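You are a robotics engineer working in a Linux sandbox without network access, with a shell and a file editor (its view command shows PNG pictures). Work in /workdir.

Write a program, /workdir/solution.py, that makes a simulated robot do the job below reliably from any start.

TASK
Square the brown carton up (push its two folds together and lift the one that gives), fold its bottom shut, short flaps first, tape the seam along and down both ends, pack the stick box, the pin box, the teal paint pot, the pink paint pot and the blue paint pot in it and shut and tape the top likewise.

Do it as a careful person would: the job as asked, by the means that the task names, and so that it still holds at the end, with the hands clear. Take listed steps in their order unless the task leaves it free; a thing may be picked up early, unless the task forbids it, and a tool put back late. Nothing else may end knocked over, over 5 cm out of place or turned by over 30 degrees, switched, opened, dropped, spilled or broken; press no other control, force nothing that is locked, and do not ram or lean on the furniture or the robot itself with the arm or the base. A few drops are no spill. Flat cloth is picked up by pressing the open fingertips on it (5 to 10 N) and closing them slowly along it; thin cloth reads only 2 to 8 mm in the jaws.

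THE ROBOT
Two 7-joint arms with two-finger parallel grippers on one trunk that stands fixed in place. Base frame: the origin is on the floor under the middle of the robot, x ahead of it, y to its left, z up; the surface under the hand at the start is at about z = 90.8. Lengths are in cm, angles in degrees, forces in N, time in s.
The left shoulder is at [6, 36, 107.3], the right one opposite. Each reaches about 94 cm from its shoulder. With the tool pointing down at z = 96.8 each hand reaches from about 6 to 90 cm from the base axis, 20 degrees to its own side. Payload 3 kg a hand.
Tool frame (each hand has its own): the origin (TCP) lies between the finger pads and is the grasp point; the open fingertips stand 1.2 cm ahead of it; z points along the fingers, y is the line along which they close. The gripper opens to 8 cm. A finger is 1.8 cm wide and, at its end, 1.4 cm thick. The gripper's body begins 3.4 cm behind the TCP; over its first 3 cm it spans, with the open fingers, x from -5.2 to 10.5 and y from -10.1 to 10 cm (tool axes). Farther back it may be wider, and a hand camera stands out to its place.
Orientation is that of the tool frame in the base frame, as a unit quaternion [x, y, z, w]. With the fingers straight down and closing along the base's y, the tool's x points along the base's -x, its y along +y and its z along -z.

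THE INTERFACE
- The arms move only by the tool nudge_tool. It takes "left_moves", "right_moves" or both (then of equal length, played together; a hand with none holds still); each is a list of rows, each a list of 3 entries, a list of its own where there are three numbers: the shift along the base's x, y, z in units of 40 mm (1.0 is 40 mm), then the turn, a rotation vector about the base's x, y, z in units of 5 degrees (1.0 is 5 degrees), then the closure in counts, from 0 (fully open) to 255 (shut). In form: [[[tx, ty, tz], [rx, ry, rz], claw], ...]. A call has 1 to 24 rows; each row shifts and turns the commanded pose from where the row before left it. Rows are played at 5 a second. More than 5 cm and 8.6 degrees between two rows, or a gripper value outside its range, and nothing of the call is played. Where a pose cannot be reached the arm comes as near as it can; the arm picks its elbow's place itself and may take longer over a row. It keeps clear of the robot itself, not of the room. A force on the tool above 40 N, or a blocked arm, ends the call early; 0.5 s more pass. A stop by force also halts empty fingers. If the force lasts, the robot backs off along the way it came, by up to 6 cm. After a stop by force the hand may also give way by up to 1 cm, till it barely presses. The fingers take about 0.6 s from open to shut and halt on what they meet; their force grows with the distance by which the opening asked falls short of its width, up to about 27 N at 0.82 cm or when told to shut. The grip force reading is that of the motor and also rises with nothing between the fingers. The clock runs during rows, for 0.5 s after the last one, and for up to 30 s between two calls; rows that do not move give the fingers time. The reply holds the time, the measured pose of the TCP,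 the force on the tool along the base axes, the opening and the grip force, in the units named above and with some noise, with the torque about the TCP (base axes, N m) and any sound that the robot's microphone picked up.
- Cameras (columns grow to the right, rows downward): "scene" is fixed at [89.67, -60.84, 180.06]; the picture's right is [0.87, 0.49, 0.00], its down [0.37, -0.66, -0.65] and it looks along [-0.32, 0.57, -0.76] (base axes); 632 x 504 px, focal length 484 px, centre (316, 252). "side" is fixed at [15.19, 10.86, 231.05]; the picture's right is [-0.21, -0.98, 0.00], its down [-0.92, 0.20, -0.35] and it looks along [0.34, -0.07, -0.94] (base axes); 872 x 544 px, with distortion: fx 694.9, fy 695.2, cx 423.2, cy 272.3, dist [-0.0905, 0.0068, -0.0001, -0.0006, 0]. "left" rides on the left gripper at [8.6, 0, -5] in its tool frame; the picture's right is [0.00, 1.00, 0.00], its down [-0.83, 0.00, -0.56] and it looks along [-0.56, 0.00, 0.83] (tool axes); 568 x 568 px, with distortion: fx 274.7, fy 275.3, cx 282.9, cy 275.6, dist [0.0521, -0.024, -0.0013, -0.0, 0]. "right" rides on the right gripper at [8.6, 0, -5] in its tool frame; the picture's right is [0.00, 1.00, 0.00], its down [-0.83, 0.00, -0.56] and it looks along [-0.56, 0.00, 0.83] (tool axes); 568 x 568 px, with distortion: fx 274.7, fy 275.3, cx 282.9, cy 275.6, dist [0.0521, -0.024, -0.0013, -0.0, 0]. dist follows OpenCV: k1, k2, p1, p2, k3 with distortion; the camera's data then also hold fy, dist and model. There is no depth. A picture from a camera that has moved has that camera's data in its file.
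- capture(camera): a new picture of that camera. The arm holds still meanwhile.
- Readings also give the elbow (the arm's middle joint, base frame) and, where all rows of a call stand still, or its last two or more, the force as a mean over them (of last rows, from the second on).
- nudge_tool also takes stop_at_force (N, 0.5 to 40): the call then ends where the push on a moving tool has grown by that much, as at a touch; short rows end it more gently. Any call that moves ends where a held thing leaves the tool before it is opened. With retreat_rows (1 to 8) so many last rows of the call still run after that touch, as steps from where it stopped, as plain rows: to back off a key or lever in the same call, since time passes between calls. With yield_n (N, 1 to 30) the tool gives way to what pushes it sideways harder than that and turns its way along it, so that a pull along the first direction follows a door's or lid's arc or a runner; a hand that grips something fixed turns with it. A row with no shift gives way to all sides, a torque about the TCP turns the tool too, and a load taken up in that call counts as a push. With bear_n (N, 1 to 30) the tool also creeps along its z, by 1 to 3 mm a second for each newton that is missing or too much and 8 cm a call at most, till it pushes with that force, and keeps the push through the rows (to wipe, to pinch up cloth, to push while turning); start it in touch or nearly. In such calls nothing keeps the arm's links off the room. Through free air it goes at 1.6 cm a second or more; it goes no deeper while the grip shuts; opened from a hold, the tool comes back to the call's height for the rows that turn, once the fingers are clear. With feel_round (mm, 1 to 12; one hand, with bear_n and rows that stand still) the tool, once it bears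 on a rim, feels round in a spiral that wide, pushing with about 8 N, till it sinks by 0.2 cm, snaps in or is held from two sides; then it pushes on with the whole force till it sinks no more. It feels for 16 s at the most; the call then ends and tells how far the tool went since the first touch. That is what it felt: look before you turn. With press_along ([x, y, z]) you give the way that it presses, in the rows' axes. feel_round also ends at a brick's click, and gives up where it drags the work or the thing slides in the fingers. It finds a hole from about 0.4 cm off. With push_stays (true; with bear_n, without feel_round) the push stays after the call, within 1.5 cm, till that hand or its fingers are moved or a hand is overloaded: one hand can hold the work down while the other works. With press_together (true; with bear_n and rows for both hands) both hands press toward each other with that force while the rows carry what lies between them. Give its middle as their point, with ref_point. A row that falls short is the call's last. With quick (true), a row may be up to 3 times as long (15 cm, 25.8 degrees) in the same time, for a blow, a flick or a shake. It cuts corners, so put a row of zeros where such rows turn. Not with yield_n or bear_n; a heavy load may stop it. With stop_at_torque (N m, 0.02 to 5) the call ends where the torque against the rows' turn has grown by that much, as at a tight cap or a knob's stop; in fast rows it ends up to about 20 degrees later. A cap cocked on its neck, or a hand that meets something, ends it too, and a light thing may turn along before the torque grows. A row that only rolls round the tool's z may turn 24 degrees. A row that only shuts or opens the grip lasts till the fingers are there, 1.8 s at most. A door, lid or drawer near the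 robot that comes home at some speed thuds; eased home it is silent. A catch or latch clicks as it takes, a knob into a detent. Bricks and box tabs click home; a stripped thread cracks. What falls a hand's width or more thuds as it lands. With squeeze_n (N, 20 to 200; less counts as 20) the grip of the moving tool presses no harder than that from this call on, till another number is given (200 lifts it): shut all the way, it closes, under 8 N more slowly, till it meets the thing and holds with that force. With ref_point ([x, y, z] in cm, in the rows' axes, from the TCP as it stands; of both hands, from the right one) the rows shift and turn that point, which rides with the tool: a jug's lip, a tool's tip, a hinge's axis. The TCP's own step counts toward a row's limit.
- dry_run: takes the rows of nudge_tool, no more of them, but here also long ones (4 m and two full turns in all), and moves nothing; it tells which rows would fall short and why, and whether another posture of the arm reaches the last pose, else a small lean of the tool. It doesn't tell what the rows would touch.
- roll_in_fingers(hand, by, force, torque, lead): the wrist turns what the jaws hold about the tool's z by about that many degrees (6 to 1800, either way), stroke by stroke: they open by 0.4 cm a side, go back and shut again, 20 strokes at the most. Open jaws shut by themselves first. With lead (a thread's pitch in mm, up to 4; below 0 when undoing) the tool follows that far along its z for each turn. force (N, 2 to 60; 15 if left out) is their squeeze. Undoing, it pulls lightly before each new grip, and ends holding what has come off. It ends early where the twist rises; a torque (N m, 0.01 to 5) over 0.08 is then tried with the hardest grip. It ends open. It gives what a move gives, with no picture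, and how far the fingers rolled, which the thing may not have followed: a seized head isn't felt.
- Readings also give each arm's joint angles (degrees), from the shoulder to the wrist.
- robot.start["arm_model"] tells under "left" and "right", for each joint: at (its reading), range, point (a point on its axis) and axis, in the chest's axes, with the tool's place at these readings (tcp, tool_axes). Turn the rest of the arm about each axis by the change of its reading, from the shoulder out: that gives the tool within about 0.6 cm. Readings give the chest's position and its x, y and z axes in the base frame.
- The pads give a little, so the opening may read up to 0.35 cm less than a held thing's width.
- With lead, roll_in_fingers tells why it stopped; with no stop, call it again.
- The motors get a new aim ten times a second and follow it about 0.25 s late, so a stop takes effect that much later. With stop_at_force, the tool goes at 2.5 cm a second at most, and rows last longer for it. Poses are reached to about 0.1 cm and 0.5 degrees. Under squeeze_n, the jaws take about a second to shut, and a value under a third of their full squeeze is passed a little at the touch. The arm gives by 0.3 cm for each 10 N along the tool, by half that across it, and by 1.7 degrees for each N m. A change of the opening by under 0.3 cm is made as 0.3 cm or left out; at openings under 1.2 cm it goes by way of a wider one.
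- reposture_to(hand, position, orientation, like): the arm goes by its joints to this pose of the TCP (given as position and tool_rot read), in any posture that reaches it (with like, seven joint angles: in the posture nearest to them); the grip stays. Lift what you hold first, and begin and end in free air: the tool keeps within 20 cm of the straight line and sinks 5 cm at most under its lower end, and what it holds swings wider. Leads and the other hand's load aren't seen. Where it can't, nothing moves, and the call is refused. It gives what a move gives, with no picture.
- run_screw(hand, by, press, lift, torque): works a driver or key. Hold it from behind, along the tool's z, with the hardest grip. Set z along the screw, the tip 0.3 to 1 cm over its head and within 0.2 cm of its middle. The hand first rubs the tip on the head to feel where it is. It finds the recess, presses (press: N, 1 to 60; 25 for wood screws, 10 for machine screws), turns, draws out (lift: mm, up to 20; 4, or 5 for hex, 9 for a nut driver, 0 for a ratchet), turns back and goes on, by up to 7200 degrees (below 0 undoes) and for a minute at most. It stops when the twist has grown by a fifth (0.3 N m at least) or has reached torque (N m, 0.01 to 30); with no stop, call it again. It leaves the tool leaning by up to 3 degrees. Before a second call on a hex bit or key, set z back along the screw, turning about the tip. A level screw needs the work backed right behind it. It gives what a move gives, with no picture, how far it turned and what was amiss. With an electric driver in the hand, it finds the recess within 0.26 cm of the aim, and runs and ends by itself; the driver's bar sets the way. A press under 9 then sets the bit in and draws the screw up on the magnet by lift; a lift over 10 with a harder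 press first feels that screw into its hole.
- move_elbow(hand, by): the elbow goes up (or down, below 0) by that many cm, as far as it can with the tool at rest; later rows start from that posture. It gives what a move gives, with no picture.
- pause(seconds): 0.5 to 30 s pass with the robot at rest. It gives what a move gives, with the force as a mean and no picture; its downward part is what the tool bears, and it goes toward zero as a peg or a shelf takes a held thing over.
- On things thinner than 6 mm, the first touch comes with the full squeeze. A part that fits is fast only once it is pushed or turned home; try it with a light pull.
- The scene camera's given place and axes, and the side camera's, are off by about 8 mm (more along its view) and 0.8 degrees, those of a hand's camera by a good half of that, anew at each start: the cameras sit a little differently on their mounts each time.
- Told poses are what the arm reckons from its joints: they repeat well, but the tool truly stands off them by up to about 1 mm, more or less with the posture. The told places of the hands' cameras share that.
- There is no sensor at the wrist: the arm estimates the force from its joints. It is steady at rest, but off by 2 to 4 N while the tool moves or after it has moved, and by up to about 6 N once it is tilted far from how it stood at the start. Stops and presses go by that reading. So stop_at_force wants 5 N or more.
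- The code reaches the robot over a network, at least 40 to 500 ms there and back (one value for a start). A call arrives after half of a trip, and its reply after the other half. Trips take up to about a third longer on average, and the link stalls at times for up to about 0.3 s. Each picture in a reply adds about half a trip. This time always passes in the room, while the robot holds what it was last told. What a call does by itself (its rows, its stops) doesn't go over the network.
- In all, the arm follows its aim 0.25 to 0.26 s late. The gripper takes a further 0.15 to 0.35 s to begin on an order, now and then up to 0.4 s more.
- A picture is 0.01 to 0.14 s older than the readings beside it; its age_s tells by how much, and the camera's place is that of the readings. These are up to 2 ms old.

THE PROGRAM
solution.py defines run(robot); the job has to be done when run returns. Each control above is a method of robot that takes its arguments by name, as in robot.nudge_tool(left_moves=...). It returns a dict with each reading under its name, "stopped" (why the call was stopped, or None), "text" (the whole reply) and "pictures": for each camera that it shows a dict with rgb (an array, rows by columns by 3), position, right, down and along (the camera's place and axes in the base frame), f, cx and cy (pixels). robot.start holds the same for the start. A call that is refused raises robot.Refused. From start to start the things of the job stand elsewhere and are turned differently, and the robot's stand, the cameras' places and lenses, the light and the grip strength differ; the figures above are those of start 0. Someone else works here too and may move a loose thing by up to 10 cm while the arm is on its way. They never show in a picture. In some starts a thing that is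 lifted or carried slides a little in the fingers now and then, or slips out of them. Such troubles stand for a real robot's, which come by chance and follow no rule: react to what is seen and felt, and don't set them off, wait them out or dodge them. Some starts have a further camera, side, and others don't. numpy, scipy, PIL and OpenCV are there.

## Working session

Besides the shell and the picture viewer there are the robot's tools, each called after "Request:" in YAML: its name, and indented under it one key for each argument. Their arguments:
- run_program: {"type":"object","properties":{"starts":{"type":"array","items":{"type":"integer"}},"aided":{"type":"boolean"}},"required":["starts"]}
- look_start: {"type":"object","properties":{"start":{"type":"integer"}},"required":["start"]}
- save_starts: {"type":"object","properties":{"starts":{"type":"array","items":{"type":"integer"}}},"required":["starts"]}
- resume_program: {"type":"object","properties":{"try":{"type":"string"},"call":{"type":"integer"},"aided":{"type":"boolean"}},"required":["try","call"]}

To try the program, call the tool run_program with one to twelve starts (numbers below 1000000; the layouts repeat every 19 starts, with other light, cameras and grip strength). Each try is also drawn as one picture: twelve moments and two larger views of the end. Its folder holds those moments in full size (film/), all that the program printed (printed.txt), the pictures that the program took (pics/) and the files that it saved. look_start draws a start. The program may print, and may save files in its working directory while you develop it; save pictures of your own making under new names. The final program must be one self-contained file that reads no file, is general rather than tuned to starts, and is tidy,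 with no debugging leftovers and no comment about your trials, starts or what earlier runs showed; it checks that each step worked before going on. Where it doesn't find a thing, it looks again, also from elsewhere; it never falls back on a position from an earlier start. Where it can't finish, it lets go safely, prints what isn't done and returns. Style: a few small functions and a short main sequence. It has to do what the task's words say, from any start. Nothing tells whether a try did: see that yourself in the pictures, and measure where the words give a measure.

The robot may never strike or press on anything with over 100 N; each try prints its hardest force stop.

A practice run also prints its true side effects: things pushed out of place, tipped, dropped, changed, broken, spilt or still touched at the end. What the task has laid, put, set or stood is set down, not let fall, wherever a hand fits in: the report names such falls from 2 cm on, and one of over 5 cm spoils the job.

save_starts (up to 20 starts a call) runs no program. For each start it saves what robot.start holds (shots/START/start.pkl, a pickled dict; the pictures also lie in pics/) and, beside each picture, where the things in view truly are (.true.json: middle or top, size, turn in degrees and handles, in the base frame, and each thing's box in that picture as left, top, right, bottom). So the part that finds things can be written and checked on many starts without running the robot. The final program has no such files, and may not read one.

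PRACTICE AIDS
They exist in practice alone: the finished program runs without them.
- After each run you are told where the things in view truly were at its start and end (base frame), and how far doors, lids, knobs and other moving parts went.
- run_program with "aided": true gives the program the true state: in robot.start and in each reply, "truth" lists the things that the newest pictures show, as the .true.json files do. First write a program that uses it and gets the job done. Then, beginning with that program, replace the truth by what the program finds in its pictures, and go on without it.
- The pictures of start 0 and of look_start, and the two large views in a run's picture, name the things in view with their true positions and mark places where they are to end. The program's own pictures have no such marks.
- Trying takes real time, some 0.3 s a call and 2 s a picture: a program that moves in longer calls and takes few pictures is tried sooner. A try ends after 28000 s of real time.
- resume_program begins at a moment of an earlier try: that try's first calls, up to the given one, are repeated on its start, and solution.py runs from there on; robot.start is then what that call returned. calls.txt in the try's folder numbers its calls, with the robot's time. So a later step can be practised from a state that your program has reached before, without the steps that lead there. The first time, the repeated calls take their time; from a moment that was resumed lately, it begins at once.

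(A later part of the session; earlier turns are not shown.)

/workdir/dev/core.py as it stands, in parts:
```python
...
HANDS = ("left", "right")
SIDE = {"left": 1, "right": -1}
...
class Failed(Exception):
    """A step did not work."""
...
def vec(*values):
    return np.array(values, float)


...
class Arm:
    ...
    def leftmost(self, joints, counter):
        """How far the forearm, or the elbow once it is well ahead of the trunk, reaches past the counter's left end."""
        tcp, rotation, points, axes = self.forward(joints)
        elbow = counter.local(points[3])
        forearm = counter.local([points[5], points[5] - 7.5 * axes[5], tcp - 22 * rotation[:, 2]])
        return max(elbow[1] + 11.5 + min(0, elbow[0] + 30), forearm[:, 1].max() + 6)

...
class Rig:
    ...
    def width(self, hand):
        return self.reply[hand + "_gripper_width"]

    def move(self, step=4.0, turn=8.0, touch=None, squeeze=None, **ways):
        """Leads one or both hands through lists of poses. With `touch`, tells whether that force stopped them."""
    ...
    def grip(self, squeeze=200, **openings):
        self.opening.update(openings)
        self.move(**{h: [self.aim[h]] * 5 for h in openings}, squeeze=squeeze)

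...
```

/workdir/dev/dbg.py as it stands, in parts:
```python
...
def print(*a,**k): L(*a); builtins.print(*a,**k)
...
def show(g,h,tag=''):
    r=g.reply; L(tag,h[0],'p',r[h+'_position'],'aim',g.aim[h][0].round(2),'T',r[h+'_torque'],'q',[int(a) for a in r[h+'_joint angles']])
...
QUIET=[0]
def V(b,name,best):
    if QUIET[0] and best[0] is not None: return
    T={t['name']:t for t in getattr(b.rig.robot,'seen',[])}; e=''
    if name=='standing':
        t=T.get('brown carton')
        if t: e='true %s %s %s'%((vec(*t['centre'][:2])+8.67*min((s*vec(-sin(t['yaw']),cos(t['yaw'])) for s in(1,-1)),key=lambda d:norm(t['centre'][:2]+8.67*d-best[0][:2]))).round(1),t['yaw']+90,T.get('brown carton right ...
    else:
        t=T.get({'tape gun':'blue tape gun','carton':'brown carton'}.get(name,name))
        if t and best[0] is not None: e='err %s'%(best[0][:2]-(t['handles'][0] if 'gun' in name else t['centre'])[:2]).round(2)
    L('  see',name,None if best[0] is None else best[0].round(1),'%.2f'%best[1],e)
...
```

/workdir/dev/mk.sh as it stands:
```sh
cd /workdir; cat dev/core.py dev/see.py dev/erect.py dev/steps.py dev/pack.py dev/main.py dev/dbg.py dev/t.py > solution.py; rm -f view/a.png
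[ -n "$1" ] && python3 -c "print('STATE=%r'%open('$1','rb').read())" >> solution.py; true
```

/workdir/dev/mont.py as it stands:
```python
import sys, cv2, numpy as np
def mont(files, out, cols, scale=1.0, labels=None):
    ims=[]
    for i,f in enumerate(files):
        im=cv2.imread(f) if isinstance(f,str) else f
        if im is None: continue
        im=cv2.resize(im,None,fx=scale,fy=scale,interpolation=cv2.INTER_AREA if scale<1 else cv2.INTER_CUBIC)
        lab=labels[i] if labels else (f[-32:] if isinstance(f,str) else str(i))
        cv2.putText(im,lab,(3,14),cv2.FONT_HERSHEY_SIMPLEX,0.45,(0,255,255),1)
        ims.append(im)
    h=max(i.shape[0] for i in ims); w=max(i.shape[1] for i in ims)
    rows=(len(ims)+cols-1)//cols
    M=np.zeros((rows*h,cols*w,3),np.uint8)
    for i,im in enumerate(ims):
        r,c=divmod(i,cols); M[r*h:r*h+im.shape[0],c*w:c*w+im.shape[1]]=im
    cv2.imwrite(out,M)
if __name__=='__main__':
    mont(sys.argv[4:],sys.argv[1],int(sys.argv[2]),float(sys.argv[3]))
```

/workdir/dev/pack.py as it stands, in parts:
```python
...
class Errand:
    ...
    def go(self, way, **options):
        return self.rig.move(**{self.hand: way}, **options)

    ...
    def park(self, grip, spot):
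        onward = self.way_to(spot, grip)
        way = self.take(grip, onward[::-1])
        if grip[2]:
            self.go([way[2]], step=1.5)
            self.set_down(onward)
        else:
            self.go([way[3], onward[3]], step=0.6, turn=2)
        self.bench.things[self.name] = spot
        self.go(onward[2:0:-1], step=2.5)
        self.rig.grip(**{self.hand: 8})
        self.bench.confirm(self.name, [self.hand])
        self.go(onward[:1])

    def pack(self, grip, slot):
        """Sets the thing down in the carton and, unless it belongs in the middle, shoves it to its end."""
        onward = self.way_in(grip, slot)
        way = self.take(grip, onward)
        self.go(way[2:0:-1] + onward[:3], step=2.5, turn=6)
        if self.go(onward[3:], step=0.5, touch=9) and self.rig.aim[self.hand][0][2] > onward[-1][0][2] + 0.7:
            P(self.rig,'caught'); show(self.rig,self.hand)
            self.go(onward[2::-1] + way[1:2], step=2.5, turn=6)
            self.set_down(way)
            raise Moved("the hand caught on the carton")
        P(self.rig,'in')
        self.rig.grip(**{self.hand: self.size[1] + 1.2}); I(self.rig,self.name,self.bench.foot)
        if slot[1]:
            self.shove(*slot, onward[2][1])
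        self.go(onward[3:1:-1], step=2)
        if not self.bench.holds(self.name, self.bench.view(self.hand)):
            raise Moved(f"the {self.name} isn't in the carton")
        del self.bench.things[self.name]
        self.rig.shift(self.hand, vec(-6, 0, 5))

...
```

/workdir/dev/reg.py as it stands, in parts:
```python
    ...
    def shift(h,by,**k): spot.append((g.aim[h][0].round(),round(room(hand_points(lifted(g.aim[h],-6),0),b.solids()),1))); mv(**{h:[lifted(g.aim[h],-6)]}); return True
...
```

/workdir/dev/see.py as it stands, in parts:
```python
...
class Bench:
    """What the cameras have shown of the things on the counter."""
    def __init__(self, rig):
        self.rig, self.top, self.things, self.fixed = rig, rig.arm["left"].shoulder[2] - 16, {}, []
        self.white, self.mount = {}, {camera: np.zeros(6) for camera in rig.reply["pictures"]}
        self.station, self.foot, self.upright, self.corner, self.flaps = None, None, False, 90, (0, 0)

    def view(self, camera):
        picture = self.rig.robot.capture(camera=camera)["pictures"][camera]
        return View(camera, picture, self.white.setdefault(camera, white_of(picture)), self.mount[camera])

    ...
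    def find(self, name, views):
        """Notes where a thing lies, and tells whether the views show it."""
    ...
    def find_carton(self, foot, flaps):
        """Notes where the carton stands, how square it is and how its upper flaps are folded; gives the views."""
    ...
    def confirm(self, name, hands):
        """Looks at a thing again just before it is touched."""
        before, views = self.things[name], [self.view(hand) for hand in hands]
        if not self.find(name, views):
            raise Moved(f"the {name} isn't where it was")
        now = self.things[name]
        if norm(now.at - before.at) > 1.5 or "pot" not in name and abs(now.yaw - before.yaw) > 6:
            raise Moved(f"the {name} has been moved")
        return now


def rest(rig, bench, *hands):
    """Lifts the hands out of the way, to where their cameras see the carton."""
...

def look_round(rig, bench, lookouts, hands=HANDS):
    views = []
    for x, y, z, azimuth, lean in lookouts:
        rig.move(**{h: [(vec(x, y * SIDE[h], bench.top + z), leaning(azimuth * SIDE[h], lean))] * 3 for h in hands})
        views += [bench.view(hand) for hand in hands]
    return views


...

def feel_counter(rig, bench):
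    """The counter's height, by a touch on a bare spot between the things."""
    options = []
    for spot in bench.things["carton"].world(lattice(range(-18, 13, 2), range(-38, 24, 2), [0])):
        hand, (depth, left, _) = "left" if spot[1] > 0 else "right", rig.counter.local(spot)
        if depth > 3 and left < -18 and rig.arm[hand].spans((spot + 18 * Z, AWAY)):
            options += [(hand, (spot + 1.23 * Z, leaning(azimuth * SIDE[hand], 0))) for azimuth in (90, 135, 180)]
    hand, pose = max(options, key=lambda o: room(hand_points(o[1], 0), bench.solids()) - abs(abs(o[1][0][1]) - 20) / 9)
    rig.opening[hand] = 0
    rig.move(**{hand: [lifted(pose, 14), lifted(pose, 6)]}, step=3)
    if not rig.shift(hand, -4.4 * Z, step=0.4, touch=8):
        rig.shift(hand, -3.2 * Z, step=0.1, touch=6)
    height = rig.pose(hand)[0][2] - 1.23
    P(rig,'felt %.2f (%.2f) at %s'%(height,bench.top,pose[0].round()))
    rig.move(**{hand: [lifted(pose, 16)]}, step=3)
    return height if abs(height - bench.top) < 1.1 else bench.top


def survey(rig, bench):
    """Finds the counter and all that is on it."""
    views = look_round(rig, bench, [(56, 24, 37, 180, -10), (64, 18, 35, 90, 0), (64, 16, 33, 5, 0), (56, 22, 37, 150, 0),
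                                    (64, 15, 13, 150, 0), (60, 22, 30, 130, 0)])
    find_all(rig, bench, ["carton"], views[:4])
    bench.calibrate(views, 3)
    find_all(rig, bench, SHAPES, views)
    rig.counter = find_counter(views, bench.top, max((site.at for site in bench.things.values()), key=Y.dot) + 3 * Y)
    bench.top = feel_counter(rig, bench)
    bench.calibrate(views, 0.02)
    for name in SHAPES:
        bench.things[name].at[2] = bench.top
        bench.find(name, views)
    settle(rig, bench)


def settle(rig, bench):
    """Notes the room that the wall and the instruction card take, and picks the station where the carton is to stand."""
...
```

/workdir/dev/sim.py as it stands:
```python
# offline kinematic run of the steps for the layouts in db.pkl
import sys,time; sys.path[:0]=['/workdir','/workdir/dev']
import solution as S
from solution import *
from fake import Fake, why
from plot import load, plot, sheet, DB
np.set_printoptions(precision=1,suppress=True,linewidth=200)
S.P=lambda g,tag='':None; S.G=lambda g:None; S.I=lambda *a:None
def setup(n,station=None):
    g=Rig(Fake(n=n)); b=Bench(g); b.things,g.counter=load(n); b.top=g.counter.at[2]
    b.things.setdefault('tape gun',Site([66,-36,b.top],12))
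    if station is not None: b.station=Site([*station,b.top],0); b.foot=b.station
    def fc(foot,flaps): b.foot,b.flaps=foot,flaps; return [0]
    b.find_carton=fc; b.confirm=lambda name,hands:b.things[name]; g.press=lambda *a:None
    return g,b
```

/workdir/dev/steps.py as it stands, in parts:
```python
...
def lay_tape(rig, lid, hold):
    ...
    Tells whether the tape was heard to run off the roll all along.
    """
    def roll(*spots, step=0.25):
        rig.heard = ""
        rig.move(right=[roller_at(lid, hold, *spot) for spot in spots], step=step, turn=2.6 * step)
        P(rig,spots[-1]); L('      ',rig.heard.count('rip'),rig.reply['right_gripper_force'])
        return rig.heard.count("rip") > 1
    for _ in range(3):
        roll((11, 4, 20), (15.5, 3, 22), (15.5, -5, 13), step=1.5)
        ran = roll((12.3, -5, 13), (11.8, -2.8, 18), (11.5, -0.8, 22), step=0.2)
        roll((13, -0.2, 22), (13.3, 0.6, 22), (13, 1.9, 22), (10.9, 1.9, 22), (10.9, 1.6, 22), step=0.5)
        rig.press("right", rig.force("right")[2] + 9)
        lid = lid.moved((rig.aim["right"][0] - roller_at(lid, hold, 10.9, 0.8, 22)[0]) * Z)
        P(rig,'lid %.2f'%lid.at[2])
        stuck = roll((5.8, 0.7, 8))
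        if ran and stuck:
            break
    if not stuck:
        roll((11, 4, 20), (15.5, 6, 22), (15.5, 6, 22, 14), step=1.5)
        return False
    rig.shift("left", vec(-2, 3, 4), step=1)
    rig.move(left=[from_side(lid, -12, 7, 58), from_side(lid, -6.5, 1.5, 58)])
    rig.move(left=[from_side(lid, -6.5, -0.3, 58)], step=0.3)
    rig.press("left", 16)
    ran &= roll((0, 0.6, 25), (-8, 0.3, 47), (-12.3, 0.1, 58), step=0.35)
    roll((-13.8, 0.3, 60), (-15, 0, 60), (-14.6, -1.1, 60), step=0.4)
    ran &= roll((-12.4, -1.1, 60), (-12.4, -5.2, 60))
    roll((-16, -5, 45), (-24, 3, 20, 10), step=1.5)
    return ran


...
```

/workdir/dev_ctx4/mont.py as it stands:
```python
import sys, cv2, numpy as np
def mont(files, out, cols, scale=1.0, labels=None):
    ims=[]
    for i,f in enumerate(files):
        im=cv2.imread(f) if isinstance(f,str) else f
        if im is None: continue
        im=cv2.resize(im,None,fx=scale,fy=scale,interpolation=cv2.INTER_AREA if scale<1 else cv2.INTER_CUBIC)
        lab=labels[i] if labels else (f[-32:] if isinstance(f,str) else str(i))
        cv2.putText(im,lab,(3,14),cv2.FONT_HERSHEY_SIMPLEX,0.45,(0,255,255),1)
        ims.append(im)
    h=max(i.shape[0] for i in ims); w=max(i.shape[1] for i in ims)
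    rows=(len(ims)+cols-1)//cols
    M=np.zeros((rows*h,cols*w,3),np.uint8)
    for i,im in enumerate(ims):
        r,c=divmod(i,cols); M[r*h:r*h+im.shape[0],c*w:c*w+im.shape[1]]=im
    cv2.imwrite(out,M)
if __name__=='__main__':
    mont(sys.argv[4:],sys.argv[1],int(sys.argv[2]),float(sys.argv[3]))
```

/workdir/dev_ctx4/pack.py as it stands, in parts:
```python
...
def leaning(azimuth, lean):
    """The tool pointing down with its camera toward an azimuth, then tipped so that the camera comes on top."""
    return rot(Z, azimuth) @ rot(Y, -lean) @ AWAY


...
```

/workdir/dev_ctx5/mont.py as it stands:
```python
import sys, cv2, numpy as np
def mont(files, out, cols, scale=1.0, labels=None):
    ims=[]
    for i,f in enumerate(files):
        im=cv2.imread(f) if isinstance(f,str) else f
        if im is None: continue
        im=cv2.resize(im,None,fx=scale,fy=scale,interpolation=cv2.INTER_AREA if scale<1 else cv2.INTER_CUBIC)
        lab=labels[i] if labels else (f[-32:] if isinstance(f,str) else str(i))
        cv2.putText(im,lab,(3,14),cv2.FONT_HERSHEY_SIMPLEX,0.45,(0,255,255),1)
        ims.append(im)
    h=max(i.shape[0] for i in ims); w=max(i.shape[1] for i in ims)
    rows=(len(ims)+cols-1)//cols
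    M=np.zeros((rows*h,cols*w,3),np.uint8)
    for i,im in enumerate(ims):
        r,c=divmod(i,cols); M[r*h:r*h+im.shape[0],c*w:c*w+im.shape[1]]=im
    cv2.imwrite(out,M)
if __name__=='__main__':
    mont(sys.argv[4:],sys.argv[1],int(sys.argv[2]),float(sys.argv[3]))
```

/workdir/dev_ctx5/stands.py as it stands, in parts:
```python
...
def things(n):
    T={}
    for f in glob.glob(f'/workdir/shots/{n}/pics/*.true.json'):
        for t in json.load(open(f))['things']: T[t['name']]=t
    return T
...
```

```bash
cd /workdir; python3 dev/sum.py 066
```

```text
       park teal paint pot left [85. 22.] grip [ 0. 15.  7.] ('->', 82.0, 22.0)
       park pin box left [59. 40.] grip [139.  15.   7.] ('->', 60.0, 34.0)
       park stick box left [95. 32.] grip [ 0 30  0] ('->', 82.0, 32.0)
066_start95 ['tape_seam1'] rips 0202903003038040 grip 34.1 err {'cart': 0.1, 'tape': 0.3, 'blue': 0.1, 'pink': 0, 'teal': 0.1, 'pin ': 0.1, 'stic': 0.1} carton 0.4 share 0.70 corner 88.2 89.2 ['[0.54 0.58 0.7 ]', '[0.66 0.68 0.7 ]']
       park blue paint pot right [ 54. -40.] grip [-135.    0.    7.] ('->', 56.0, -60.0)
       park teal paint pot left [86. 16.] grip [ 0. 15.  7.] ('->', 82.0, 24.0)
       park stick box left [70. 15.] grip [-17.   0.   7.] ('->', 80.0, 14.0)
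     Looking again: stopped in row 6 (right hand): the held thing left the tool; the commanded pose is now the measured one.
     FAILED 658.9 can't see the blue paint pot [('pack', 1267), ('keep_at', 600), ('find_all', 581)]
066_start97 ['turn_upright1'] rips 02029030 grip 38.9 err {'blue': 0.1, 'teal': 0.2, 'stic': 0.1, 'cart': 0.2, 'tape': 0.2, 'pink': 0.1, 'pin ': 0.2} carton 0.4 share 0.76 corner 87.6 89.8 ['[0.47 0.51 0.58]']
       park blue paint pot right [ 56. -43.] grip [0. 0. 7.] ('->', 60.0, -44.0)
       park pink paint pot left [66. 18.] grip [0. 0. 7.] ('->', 74.0, 20.0)
       park pin box left [76. 11.] grip [10.  0.  7.] ('->', 80.0, 28.0)
       park carton right [ 78. -10.] grip [0 0 0] ('->', 70.0, -10.0)
     Looking again: the carton has been moved.
       park carton right [ 72. -10.] grip [0 0 0] ('->', 72.0, -7.0)
       park stick box left [89. 21.] grip [ 0 30  0] ('->', 82.0, 22.0)
066_start98 ['tape_seam1'] rips 0202903003028040 grip 24.9 err {'blue': 0.1, 'pink': 0.1, 'pin ': 0.2, 'cart': 0.1, 'teal': 0, 'stic': 0.2, 'tape': 0.3} carton 0.4 share 0.76 corner 88.2 89.5 ['[0.51 0.52 0.57]', '[0.58 0.6  0.65]']
       park pink paint pot left [66. 24.] grip [195.   0.   7.] ('->', 60.0, 24.0)
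       park teal paint pot left [95. 26.] grip [ 0. 46.  7.] ('->', 74.0, 22.0)
       park stick box left [84. 27.] grip [100. -15.   7.] ('->', 82.0, 28.0)
     Looking again: the stick box has been moved.
066_start99 ['tape_seam1'] rips 0202903003038040 grip 41.7 err {'pink': 0.1, 'cart': 0, 'tape': 0.4, 'blue': 0.1, 'pin ': 0.1, 'teal': 0.1, 'stic': 0.2} carton 0.3 share 0.74 corner 88.3 88.8 ['[0.52 0.55 0.64]', '[0.61 0.65 0.69]']
```

```bash
cd /workdir; tail -32 runs/066_start97/log.txt | cut -c1-170 | uniq -c; tail -32 runs/066_start97/calls.txt | head -12 | tr '\n' ';'; python3 dev/mont.py view/a.png 5 .5 $(ls runs/066_start97/pics/*right.png | tail -5)
```

```text
      1 == turn_upright1 605.1
      1   pack blue paint pot right [ 56. -60.] grip [0. 0. 7.]
      1   see blue paint pot [ 56.  -60.    0.7] 1.00 err [-0.09 -0.03]
      1 took blue paint pot 626.6 btf=-7 ftf=-7 rw=88 (53.8, -4.1, 96.2, 90.0, 90) [0.1, 0.0, -0.6] [-0.2, 1.2, 3.1] 7.95 4.71 
      1 Looking again: stopped in row 6 (right hand): the held thing left the tool; the commanded pose is now the measured one.
      1   see blue paint pot None 0.58 
      1   see teal paint pot None 0.58 
      1   see pink paint pot None 0.58 
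      1   see pin box None 0.58 
      1   see stick box None 0.58 
      1   see tape gun None 0.58 
      3   see blue paint pot None 0.58 
      1   see teal paint pot [82.  24.1  1.5] 1.00 err [-0.14  0.07]
      1   see pink paint pot [60.5 25.2 -2.8] 1.00 err [-0.13  0.05]
      1   see pin box [71.9 30.1 -4. ] 0.93 err [0.02 0.18]
      1   see stick box [ 80.1  14.1 -14.6] 0.92 err [0.11 0.03]
      1   see tape gun [ 66.1 -50.5   7.6] 0.97 err [-0.09 -0.17]
      9   see blue paint pot None 0.58 
      1 FAILED 658.9 can't see the blue paint pot [('pack', 1267), ('keep_at', 600), ('find_all', 581)]
      1  658.9 btf=-7 ftf=-7 rw=88 (53.8, -4.1, 96.2, 90.0, 90) [0.1, -0.8, -0.9] [1.2, 0.4, 2.6] 7.95 7.97 
      1  l p [66.05, 25.96, 123.98] aim [ 66.  26. 124.] T [-0.04, -0.1, -0.14] q [14, 10, -6, 80, 1, 89, -111]
      1  r p [66.03, -25.98, 123.94] aim [ 66. -26. 124.] T [-0.09, 0.08, -0.09] q [10, 9, 0, 81, 0, 89, -110]
221 600.6 s reposture_to;222 602.6 s nudge_tool;223 605.1 s reposture_to;224 605.5 s capture;225 606.1 s capture;226 612.4 s reposture_to;227 616.9 s nudge_tool;228 617.3 s capture;229 619.9 s nudge_tool;230 623.4 s nudge_tool;231 626.6 s nudge_tool;232 628.5 s nudge_tool;
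```

View /workdir/view/a.png

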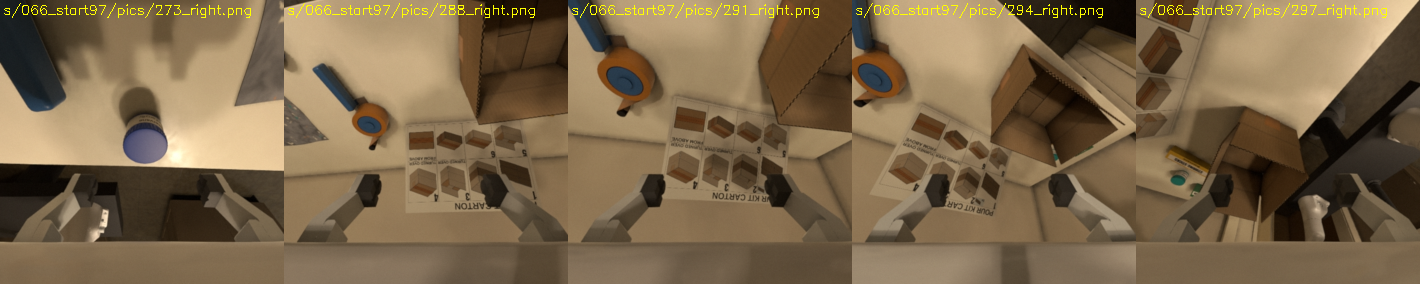

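```bash
cd /workdir; grep -A16 "park stick" runs/066_start99/log.txt | grep -v None | cut -c1-150; grep -A5 "park carton" runs/066_start98/log.txt | grep -v None | cut -c1-150;  grep -E "^(pushed -|20 |45 .*rw=4|square|tube|squeeze|set)" runs/066_*/log.txt | cut -d: -f2 | cut -c1-150
```

```text
  park stick box left [84. 27.] grip [100. -15.   7.] ('->', 82.0, 28.0)
  see stick box [ 77.9  26.3 -84.3] 0.82 err [0.02 0.19]
Looking again: the stick box has been moved.
  see stick box [73.7 25.9 98.1] 1.00 err [0.01 0.07]
  see tape gun [ 67.6 -44.8  11.3] 0.97 err [-0.18 -0.06]
  see standing [62.6 -3.8  0.1 91.4  0.3 -6.4] 0.89 true [62.6 -4.1] 180.0 88.6
  pack stick box left [74. 26.] grip [98.  0.  7.]
  see stick box [73.7 25.9 98.6] 1.00 err [-0.    0.07]
took stick box 746.5 btf=-7 ftf=-7 (53.9, -4.1, 96.7, 90.0, 90) [0.5, 0.0, 2.3] [-0.2, 0.3, 0.5] 4.38 8.0 
in 763.5 btf=-7 ftf=-7 (53.9, -4.1, 96.7, 90.0, 90) [1.6, 0.0, 0.4] [0.3, 1.1, 0.1] 4.38 8.0 
       stick box [ 0.1 -0.   1.7] -180.0 0
  see standing [62.6 -3.8  0.2 91.4  0.3 -6.1] 0.90 true [62.6 -4.1] 180.0 88.6
== pack1 773.0
creased 789.8 ltf=131 rtf=128 (54.0, -3.8, 96.7, 90.0, 90) [3.1, -1.1, 5.8] [0.0, 3.0, 6.6] 8.0 8.0 
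  see standing [62.7 -3.5  0.3 91.3 79.9 -6.2] 0.91 true [62.7 -3.8] 180.0 88.6
  park carton right [ 78. -10.] grip [0 0 0] ('->', 70.0, -10.0)
  see carton [ 77.9 -10.2 -28.5] 0.91 err [ 0.12 -0.06]
  see carton [ 71.9 -10.2 -29.7] 0.78 err [ 0.05 -0.08]
Looking again: the carton has been moved.
--
  park carton right [ 72. -10.] grip [0 0 0] ('->', 72.0, -7.0)
  see carton [ 71.9 -10.2 -30.6] 0.80 err [-0.02 -0.1 ]
  see carton [ 72.2  -7.2 -29.9] 0.78 err [ 0.07 -0.05]
  see carton [ 72.   -7.2 -30.1] 0.87 err [-0.11 -0.11]
pushed -27.0 209.1  (72.8, -6.0, 91.0, -120.0, 0) [4.1, 9.8, 1.6] [-6.5, -12.0, 0.6] 0.0 8.01  l[0.29, 0.64, 0.1]
20 211.9 rw=20 (72.8, -6.0, 91.0, -120.0, 0) [4.3, 11.2, 1.7] [-4.7, -9.6, 1.4] 0.0 8.01  l[0.33, 0.7, 0.1]
pushed -27.0 64.4  (66.1, 2.0, 90.6, -75.0, 0) [-4.6, 10.4, 4.5] [3.8, -13.9, 0.4] 0.0 8.01  r[0.19, -0.74, 0.03]
20 67.2 rw=20 (66.1, 2.0, 90.6, -75.0, 0) [-4.5, 10.6, 4.3] [2.5, -11.3, 2.5] 0.0 8.0  r[0.16, -0.64, 0.13]
45 71.8 rw=45 (68.8, -6.0, 90.7, -92.0, 0) [-1.1, 8.0, -1.9] [-0.5, -5.4, 2.9] 0.0 8.0 
square 79.2  (68.9, -7.8, 90.6, -94.0, 0) [-1.3, 3.8, 0.1] [-0.7, -3.1, 11.4] 0.0 8.0  r[0.01, 0.02, 0.66]
tube [68.7 -7.7 -3.9 90.5] 0.64 [68.83423312 -8.25209089 90.4605885 ] 87.0  (68.9, -7.8, 90.6, -94.0, 0) [-0.4, -2.9, -0.4] [1.2, -0.9, 11.4] 0.0 8.0 
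squeeze 385.0  (64.3, -12.4, 104.1, -11.0, 90) [-1.0, 6.8, 1.6] [-2.9, -9.9, -1.2] 7.98 8.0  l[0.23, 0.5, -0.09]
set 396.5  (65.0, -12.5, 95.7, 170.0, 90) [-0.6, 7.0, 7.2] [-3.4, -9.2, 4.6] 8.0 8.0  l[0.24, 0.53, 0.1]
pushed -27.0 177.9  (66.4, -5.6, 91.2, -100.0, 0) [1.4, 10.0, 2.6] [-1.2, -13.8, 1.3] 0.0 8.0  l[0.17, 0.59, 0.05] r[-0.03, -0.59, -0.03]
20 181.1 rw=20 (66.4, -5.6, 91.2, -100.0, 0) [1.4, 10.2, 2.9] [-1.6, -11.5, -0.8] 0.0 8.0  l[0.17, 0.61, 0.05]
45 185.0 rw=46 (68.0, -7.3, 91.2, -95.0, 0) [0.7, 6.7, -1.8] [-1.2, -9.0, 3.6] 0.0 8.0 
square 193.3  (68.0, -8.5, 91.2, -94.0, 0) [-0.1, 1.6, -0.3] [0.8, -2.8, 10.3] 0.0 7.99  r[0.0, -0.08, 0.62]
tube [67.4 -8.7 -4.  90.3] 0.62 [68.         -9.         91.00077702] 201.8  (68.0, -8.5, 91.2, -94.0, 0) [1.7, 0.7, -4.0] [0.7, -1.2, 10.8] 0.0 8.0  
squeeze 541.4 rw=88 (65.7, -12.4, 104.7, -9.0, 90) [0.8, 5.9, 2.5] [1.4, -13.0, -1.4] 8.0 8.0 
set 553.9 rw=88 (66.5, -12.5, 96.2, 171.0, 90) [0.5, 5.8, 4.0] [-0.6, -10.9, 3.8] 8.0 8.0  l[0.16, 0.53, 0.01]
pushed -27.0 209.1  (72.8, -6.0, 91.0, -120.0, 0) [4.1, 9.8, 1.6] [-6.5, -12.0, 0.6] 0.0 8.01  l[0.29, 0.64, 0.1]
20 211.9 rw=20 (72.8, -6.0, 91.0, -120.0, 0) [4.3, 11.2, 1.7] [-4.7, -9.6, 1.4] 0.0 8.01  l[0.33, 0.7, 0.1]
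45 216.7 rw=45 (68.5, -7.3, 91.0, -96.0, 0) [0.7, 6.5, -1.9] [-0.3, -5.4, 3.4] 0.0 8.01 
square 224.2  (68.0, -8.5, 91.0, -94.0, 0) [0.2, 3.3, -2.9] [-1.9, -2.7, 13.9] 0.0 7.95  r[-0.07, 0.03, 0.65]
tube [68.1 -8.4 -4.4 89.8] 0.67 [68.         -9.         90.84080316] 232.0  (68.0, -8.4, 91.0, -94.0, 0) [-0.1, -2.7, -2.6] [-0.8, -0.6, 13.9] 0.0 7.
squeeze 528.7  (65.7, -12.4, 104.5, -12.0, 90) [0.2, 8.3, -3.5] [-2.3, -6.4, -1.3] 7.95 8.01  l[0.24, 0.54, -0.11]
set 540.0  (66.2, -12.5, 96.0, 168.0, 90) [0.2, 8.5, 2.9] [-3.6, -6.5, 3.3] 7.9 8.01  l[0.17, 0.52, 0.16]
pushed -27.0 88.9  (69.6, 2.1, 91.6, -89.0, 0) [0.6, 10.8, 3.8] [0.9, -12.3, -1.5] 0.0 8.0  l[0.13, 0.53, 0.09] r[0.08, -0.62, -0.01]
20 91.7 rw=20 (69.6, 2.1, 91.6, -89.0, 0) [1.0, 11.3, 3.3] [-0.6, -10.5, 1.8] 0.0 8.0  l[0.12, 0.59, 0.1]
45 95.4 rw=45 (69.8, -6.5, 91.7, -94.0, 0) [0.9, 7.4, -1.8] [-0.1, -5.1, 3.6] 0.0 8.0 
square 102.8  (69.7, -8.1, 91.6, -94.0, 0) [2.3, 3.0, -1.4] [0.2, -3.9, 12.7] 0.0 7.99  r[-0.02, 0.01, 0.73]
tube [69.4 -8.1 -4.2 89.6] 0.68 [69.59972383 -8.70191432 91.45006734] 110.6  (69.7, -8.1, 91.6, -94.0, 0) [2.1, 2.5, -0.1] [0.8, -2.2, 13.2] 0.0 8.0  
squeeze 402.9  (65.3, -12.5, 105.1, -10.0, 90) [1.4, 9.3, 0.1] [1.2, -4.5, -1.1] 8.0 8.0 
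set 414.2  (65.8, -12.5, 96.7, 170.0, 90) [4.5, 7.4, 6.1] [0.5, -4.2, 2.6] 7.99 8.0 
```

```bash
cd /workdir; python3 - <<'E'
s=open('dev/see.py').read()
a=s.index('def look_round'); b=s.index('def feel_counter')
s=s[:a]+'''# Each lookout is x, y (to the hand's own side), the height, the camera's azimuth and the lean.
FIRST_LOOKOUTS = [(56, 24, 37, 180, -10), (64, 18, 35, 90, 0), (64, 16, 33, 5, 0), (56, 22, 37, 150, 0),
                  (64, 15, 13, 150, 0), (60, 22, 30, 130, 0)]
FURTHER_LOOKOUTS = [(48, 26, 38, 212, 0), (64, 27, 36, 178, -16), (66, 27, 33, 100, 0), (66, 27, 33, -25, 0)]


def look_round(rig, bench, lookouts, hands=HANDS):
    views = []
    for x, y, z, azimuth, lean in lookouts:
        rig.move(**{h: [(vec(x, y * SIDE[h], bench.top + z), leaning(azimuth * SIDE[h], lean))] * 3 for h in hands})
        views += [bench.view(hand) for hand in hands]
    return views


def find_all(rig, bench, names, views, hands=HANDS, lookouts=FURTHER_LOOKOUTS):
    """Finds the named things, with further looks from other places for those that the views don't show."""
    names = [name for name in names if not any(bench.find(name, some) for some in (views, *([view] for view in views)))]
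    if names and not lookouts:
        raise Failed("can't see the " + ", the ".join(names))
    if names:
        back = {hand: [rig.aim[hand]] for hand in hands}
        find_all(rig, bench, names, look_round(rig, bench, lookouts[:1], hands), hands, lookouts[1:])
        rig.move(**back)


def let_go(rig, bench, hands=HANDS):
    rig.grip(**{hand: min(8, rig.width(hand) + 1.5) for hand in hands})
    for hand in hands:
        rig.shift(hand, -6 * rig.aim[hand][1][:, 2], step=1.5)
    rest(rig, bench, *hands)


def keep_at(rig, bench, step, hands=HANDS):
    """Repeats a step until it tells that it is done; where something has moved, the hands let go and look anew."""
    for _ in range(24):
        try:
            if step(rig, bench):
                return
        except Moved as trouble:
            print(f"Looking again: {trouble}.")
            let_go(rig, bench, hands)
            views = look_round(rig, bench, FURTHER_LOOKOUTS[:2], hands)
            unseen = [name for name in bench.things if not bench.find(name, views)]
            if bench.sought in unseen:
                find_all(rig, bench, [bench.sought], views, hands, FURTHER_LOOKOUTS[2:])
            rest(rig, bench, *hands)
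            if bench.foot:
                bench.find_carton(bench.foot, bench.flaps)
    raise Failed("too many attempts")


'''+s[b:]
s=s.replace('''    views = look_round(rig, bench, [(56, 24, 37, 180, -10), (64, 18, 35, 90, 0), (64, 16, 33, 5, 0), (56, 22, 37, 150, 0),
                                    (64, 15, 13, 150, 0), (60, 22, 30, 130, 0)])
''','''    views = look_round(rig, bench, FIRST_LOOKOUTS)
''')
s=s.replace("        before, views = self.things[name], [self.view(hand) for hand in hands]","        self.sought, before, views = name, self.things[name], [self.view(hand) for hand in hands]")
s=s.replace("        self.white, self.mount = {}, {camera","        self.sought, self.white, self.mount = None, {}, {camera")
open('dev/see.py','w').write(s)
s=open('dev/steps.py').read()
s=s.replace("(15.5, -5, 13)","(15.5, -4.3, 13)").replace("(12.3, -5, 13), (11.8, -2.8, 18)","(12.2, -4.3, 13), (11.8, -2.8, 17)").replace("(-12.4, -5.2, 60)","(-12.4, -4.4, 60)").replace("(-16, -5, 45)","(-16, -4, 45)")
open('dev/steps.py','w').write(s)
s=open('dev/pack.py').read()
s=s.replace('''        self.go(way[2:0:-1] + onward[:3], step=2.5, turn=6)
''','''        self.go(way[2:3], step=1)
        self.go(way[1:2] + onward[:3], step=2.5, turn=6)
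''').replace("            self.go([way[2]], step=1.5)\n","            self.go(way[2:3], step=1)\n")
open('dev/pack.py','w').write(s)
s=open('dev/dbg.py').read()
s=s.replace("    if QUIET[0] and best[0] is not None: return","    if best[0] is None and name!='standing' or QUIET[0]: return")
open('dev/dbg.py','w').write(s)
E
sh dev/mk.sh; cat > /tmp/a.py <<'E'
from sim import *
for n in (2,3,9,6):
    g,b=setup(n); settle(g,b); Bench.view=lambda s,c:None; rest(g,b); g.robot.log=[]
    look_round(g,b,FURTHER_LOOKOUTS+FURTHER_LOOKOUTS[::-1]); L=g.robot.log
    print(n,max(g.arm[h].leftmost(q,g.counter) for h,q in L if h=='left'),np.min([q for h,q in L],0),np.max([q for h,q in L],0))
E
sh dev/py.sh /tmp/a.py
```

```text
2 -1.0334429035895756 [  -0.5  -21.    -5.6   80.8   -3.3   69.9 -196.1] [ 20.5   9.7  10.3 107.8   5.3  93.2  45.3]
3 -7.323839166949799 [   0.3  -21.6   -6.    83.3   -3.4   68.  -196.2] [ 20.1   9.2   9.2 110.2   5.3  91.3  45.4]
9 -21.153447771074067 [  -0.1  -21.5   -5.7   82.9   -3.3   68.3 -196.2] [ 20.3   9.3   9.7 109.8   5.3  91.6  45.3]
6 -3.623178672142542 [  -0.7  -20.7   -5.6   79.4   -3.3   70.8 -196.1] [ 20.6  10.1  10.6 106.6   5.3  94.   45.4]
```

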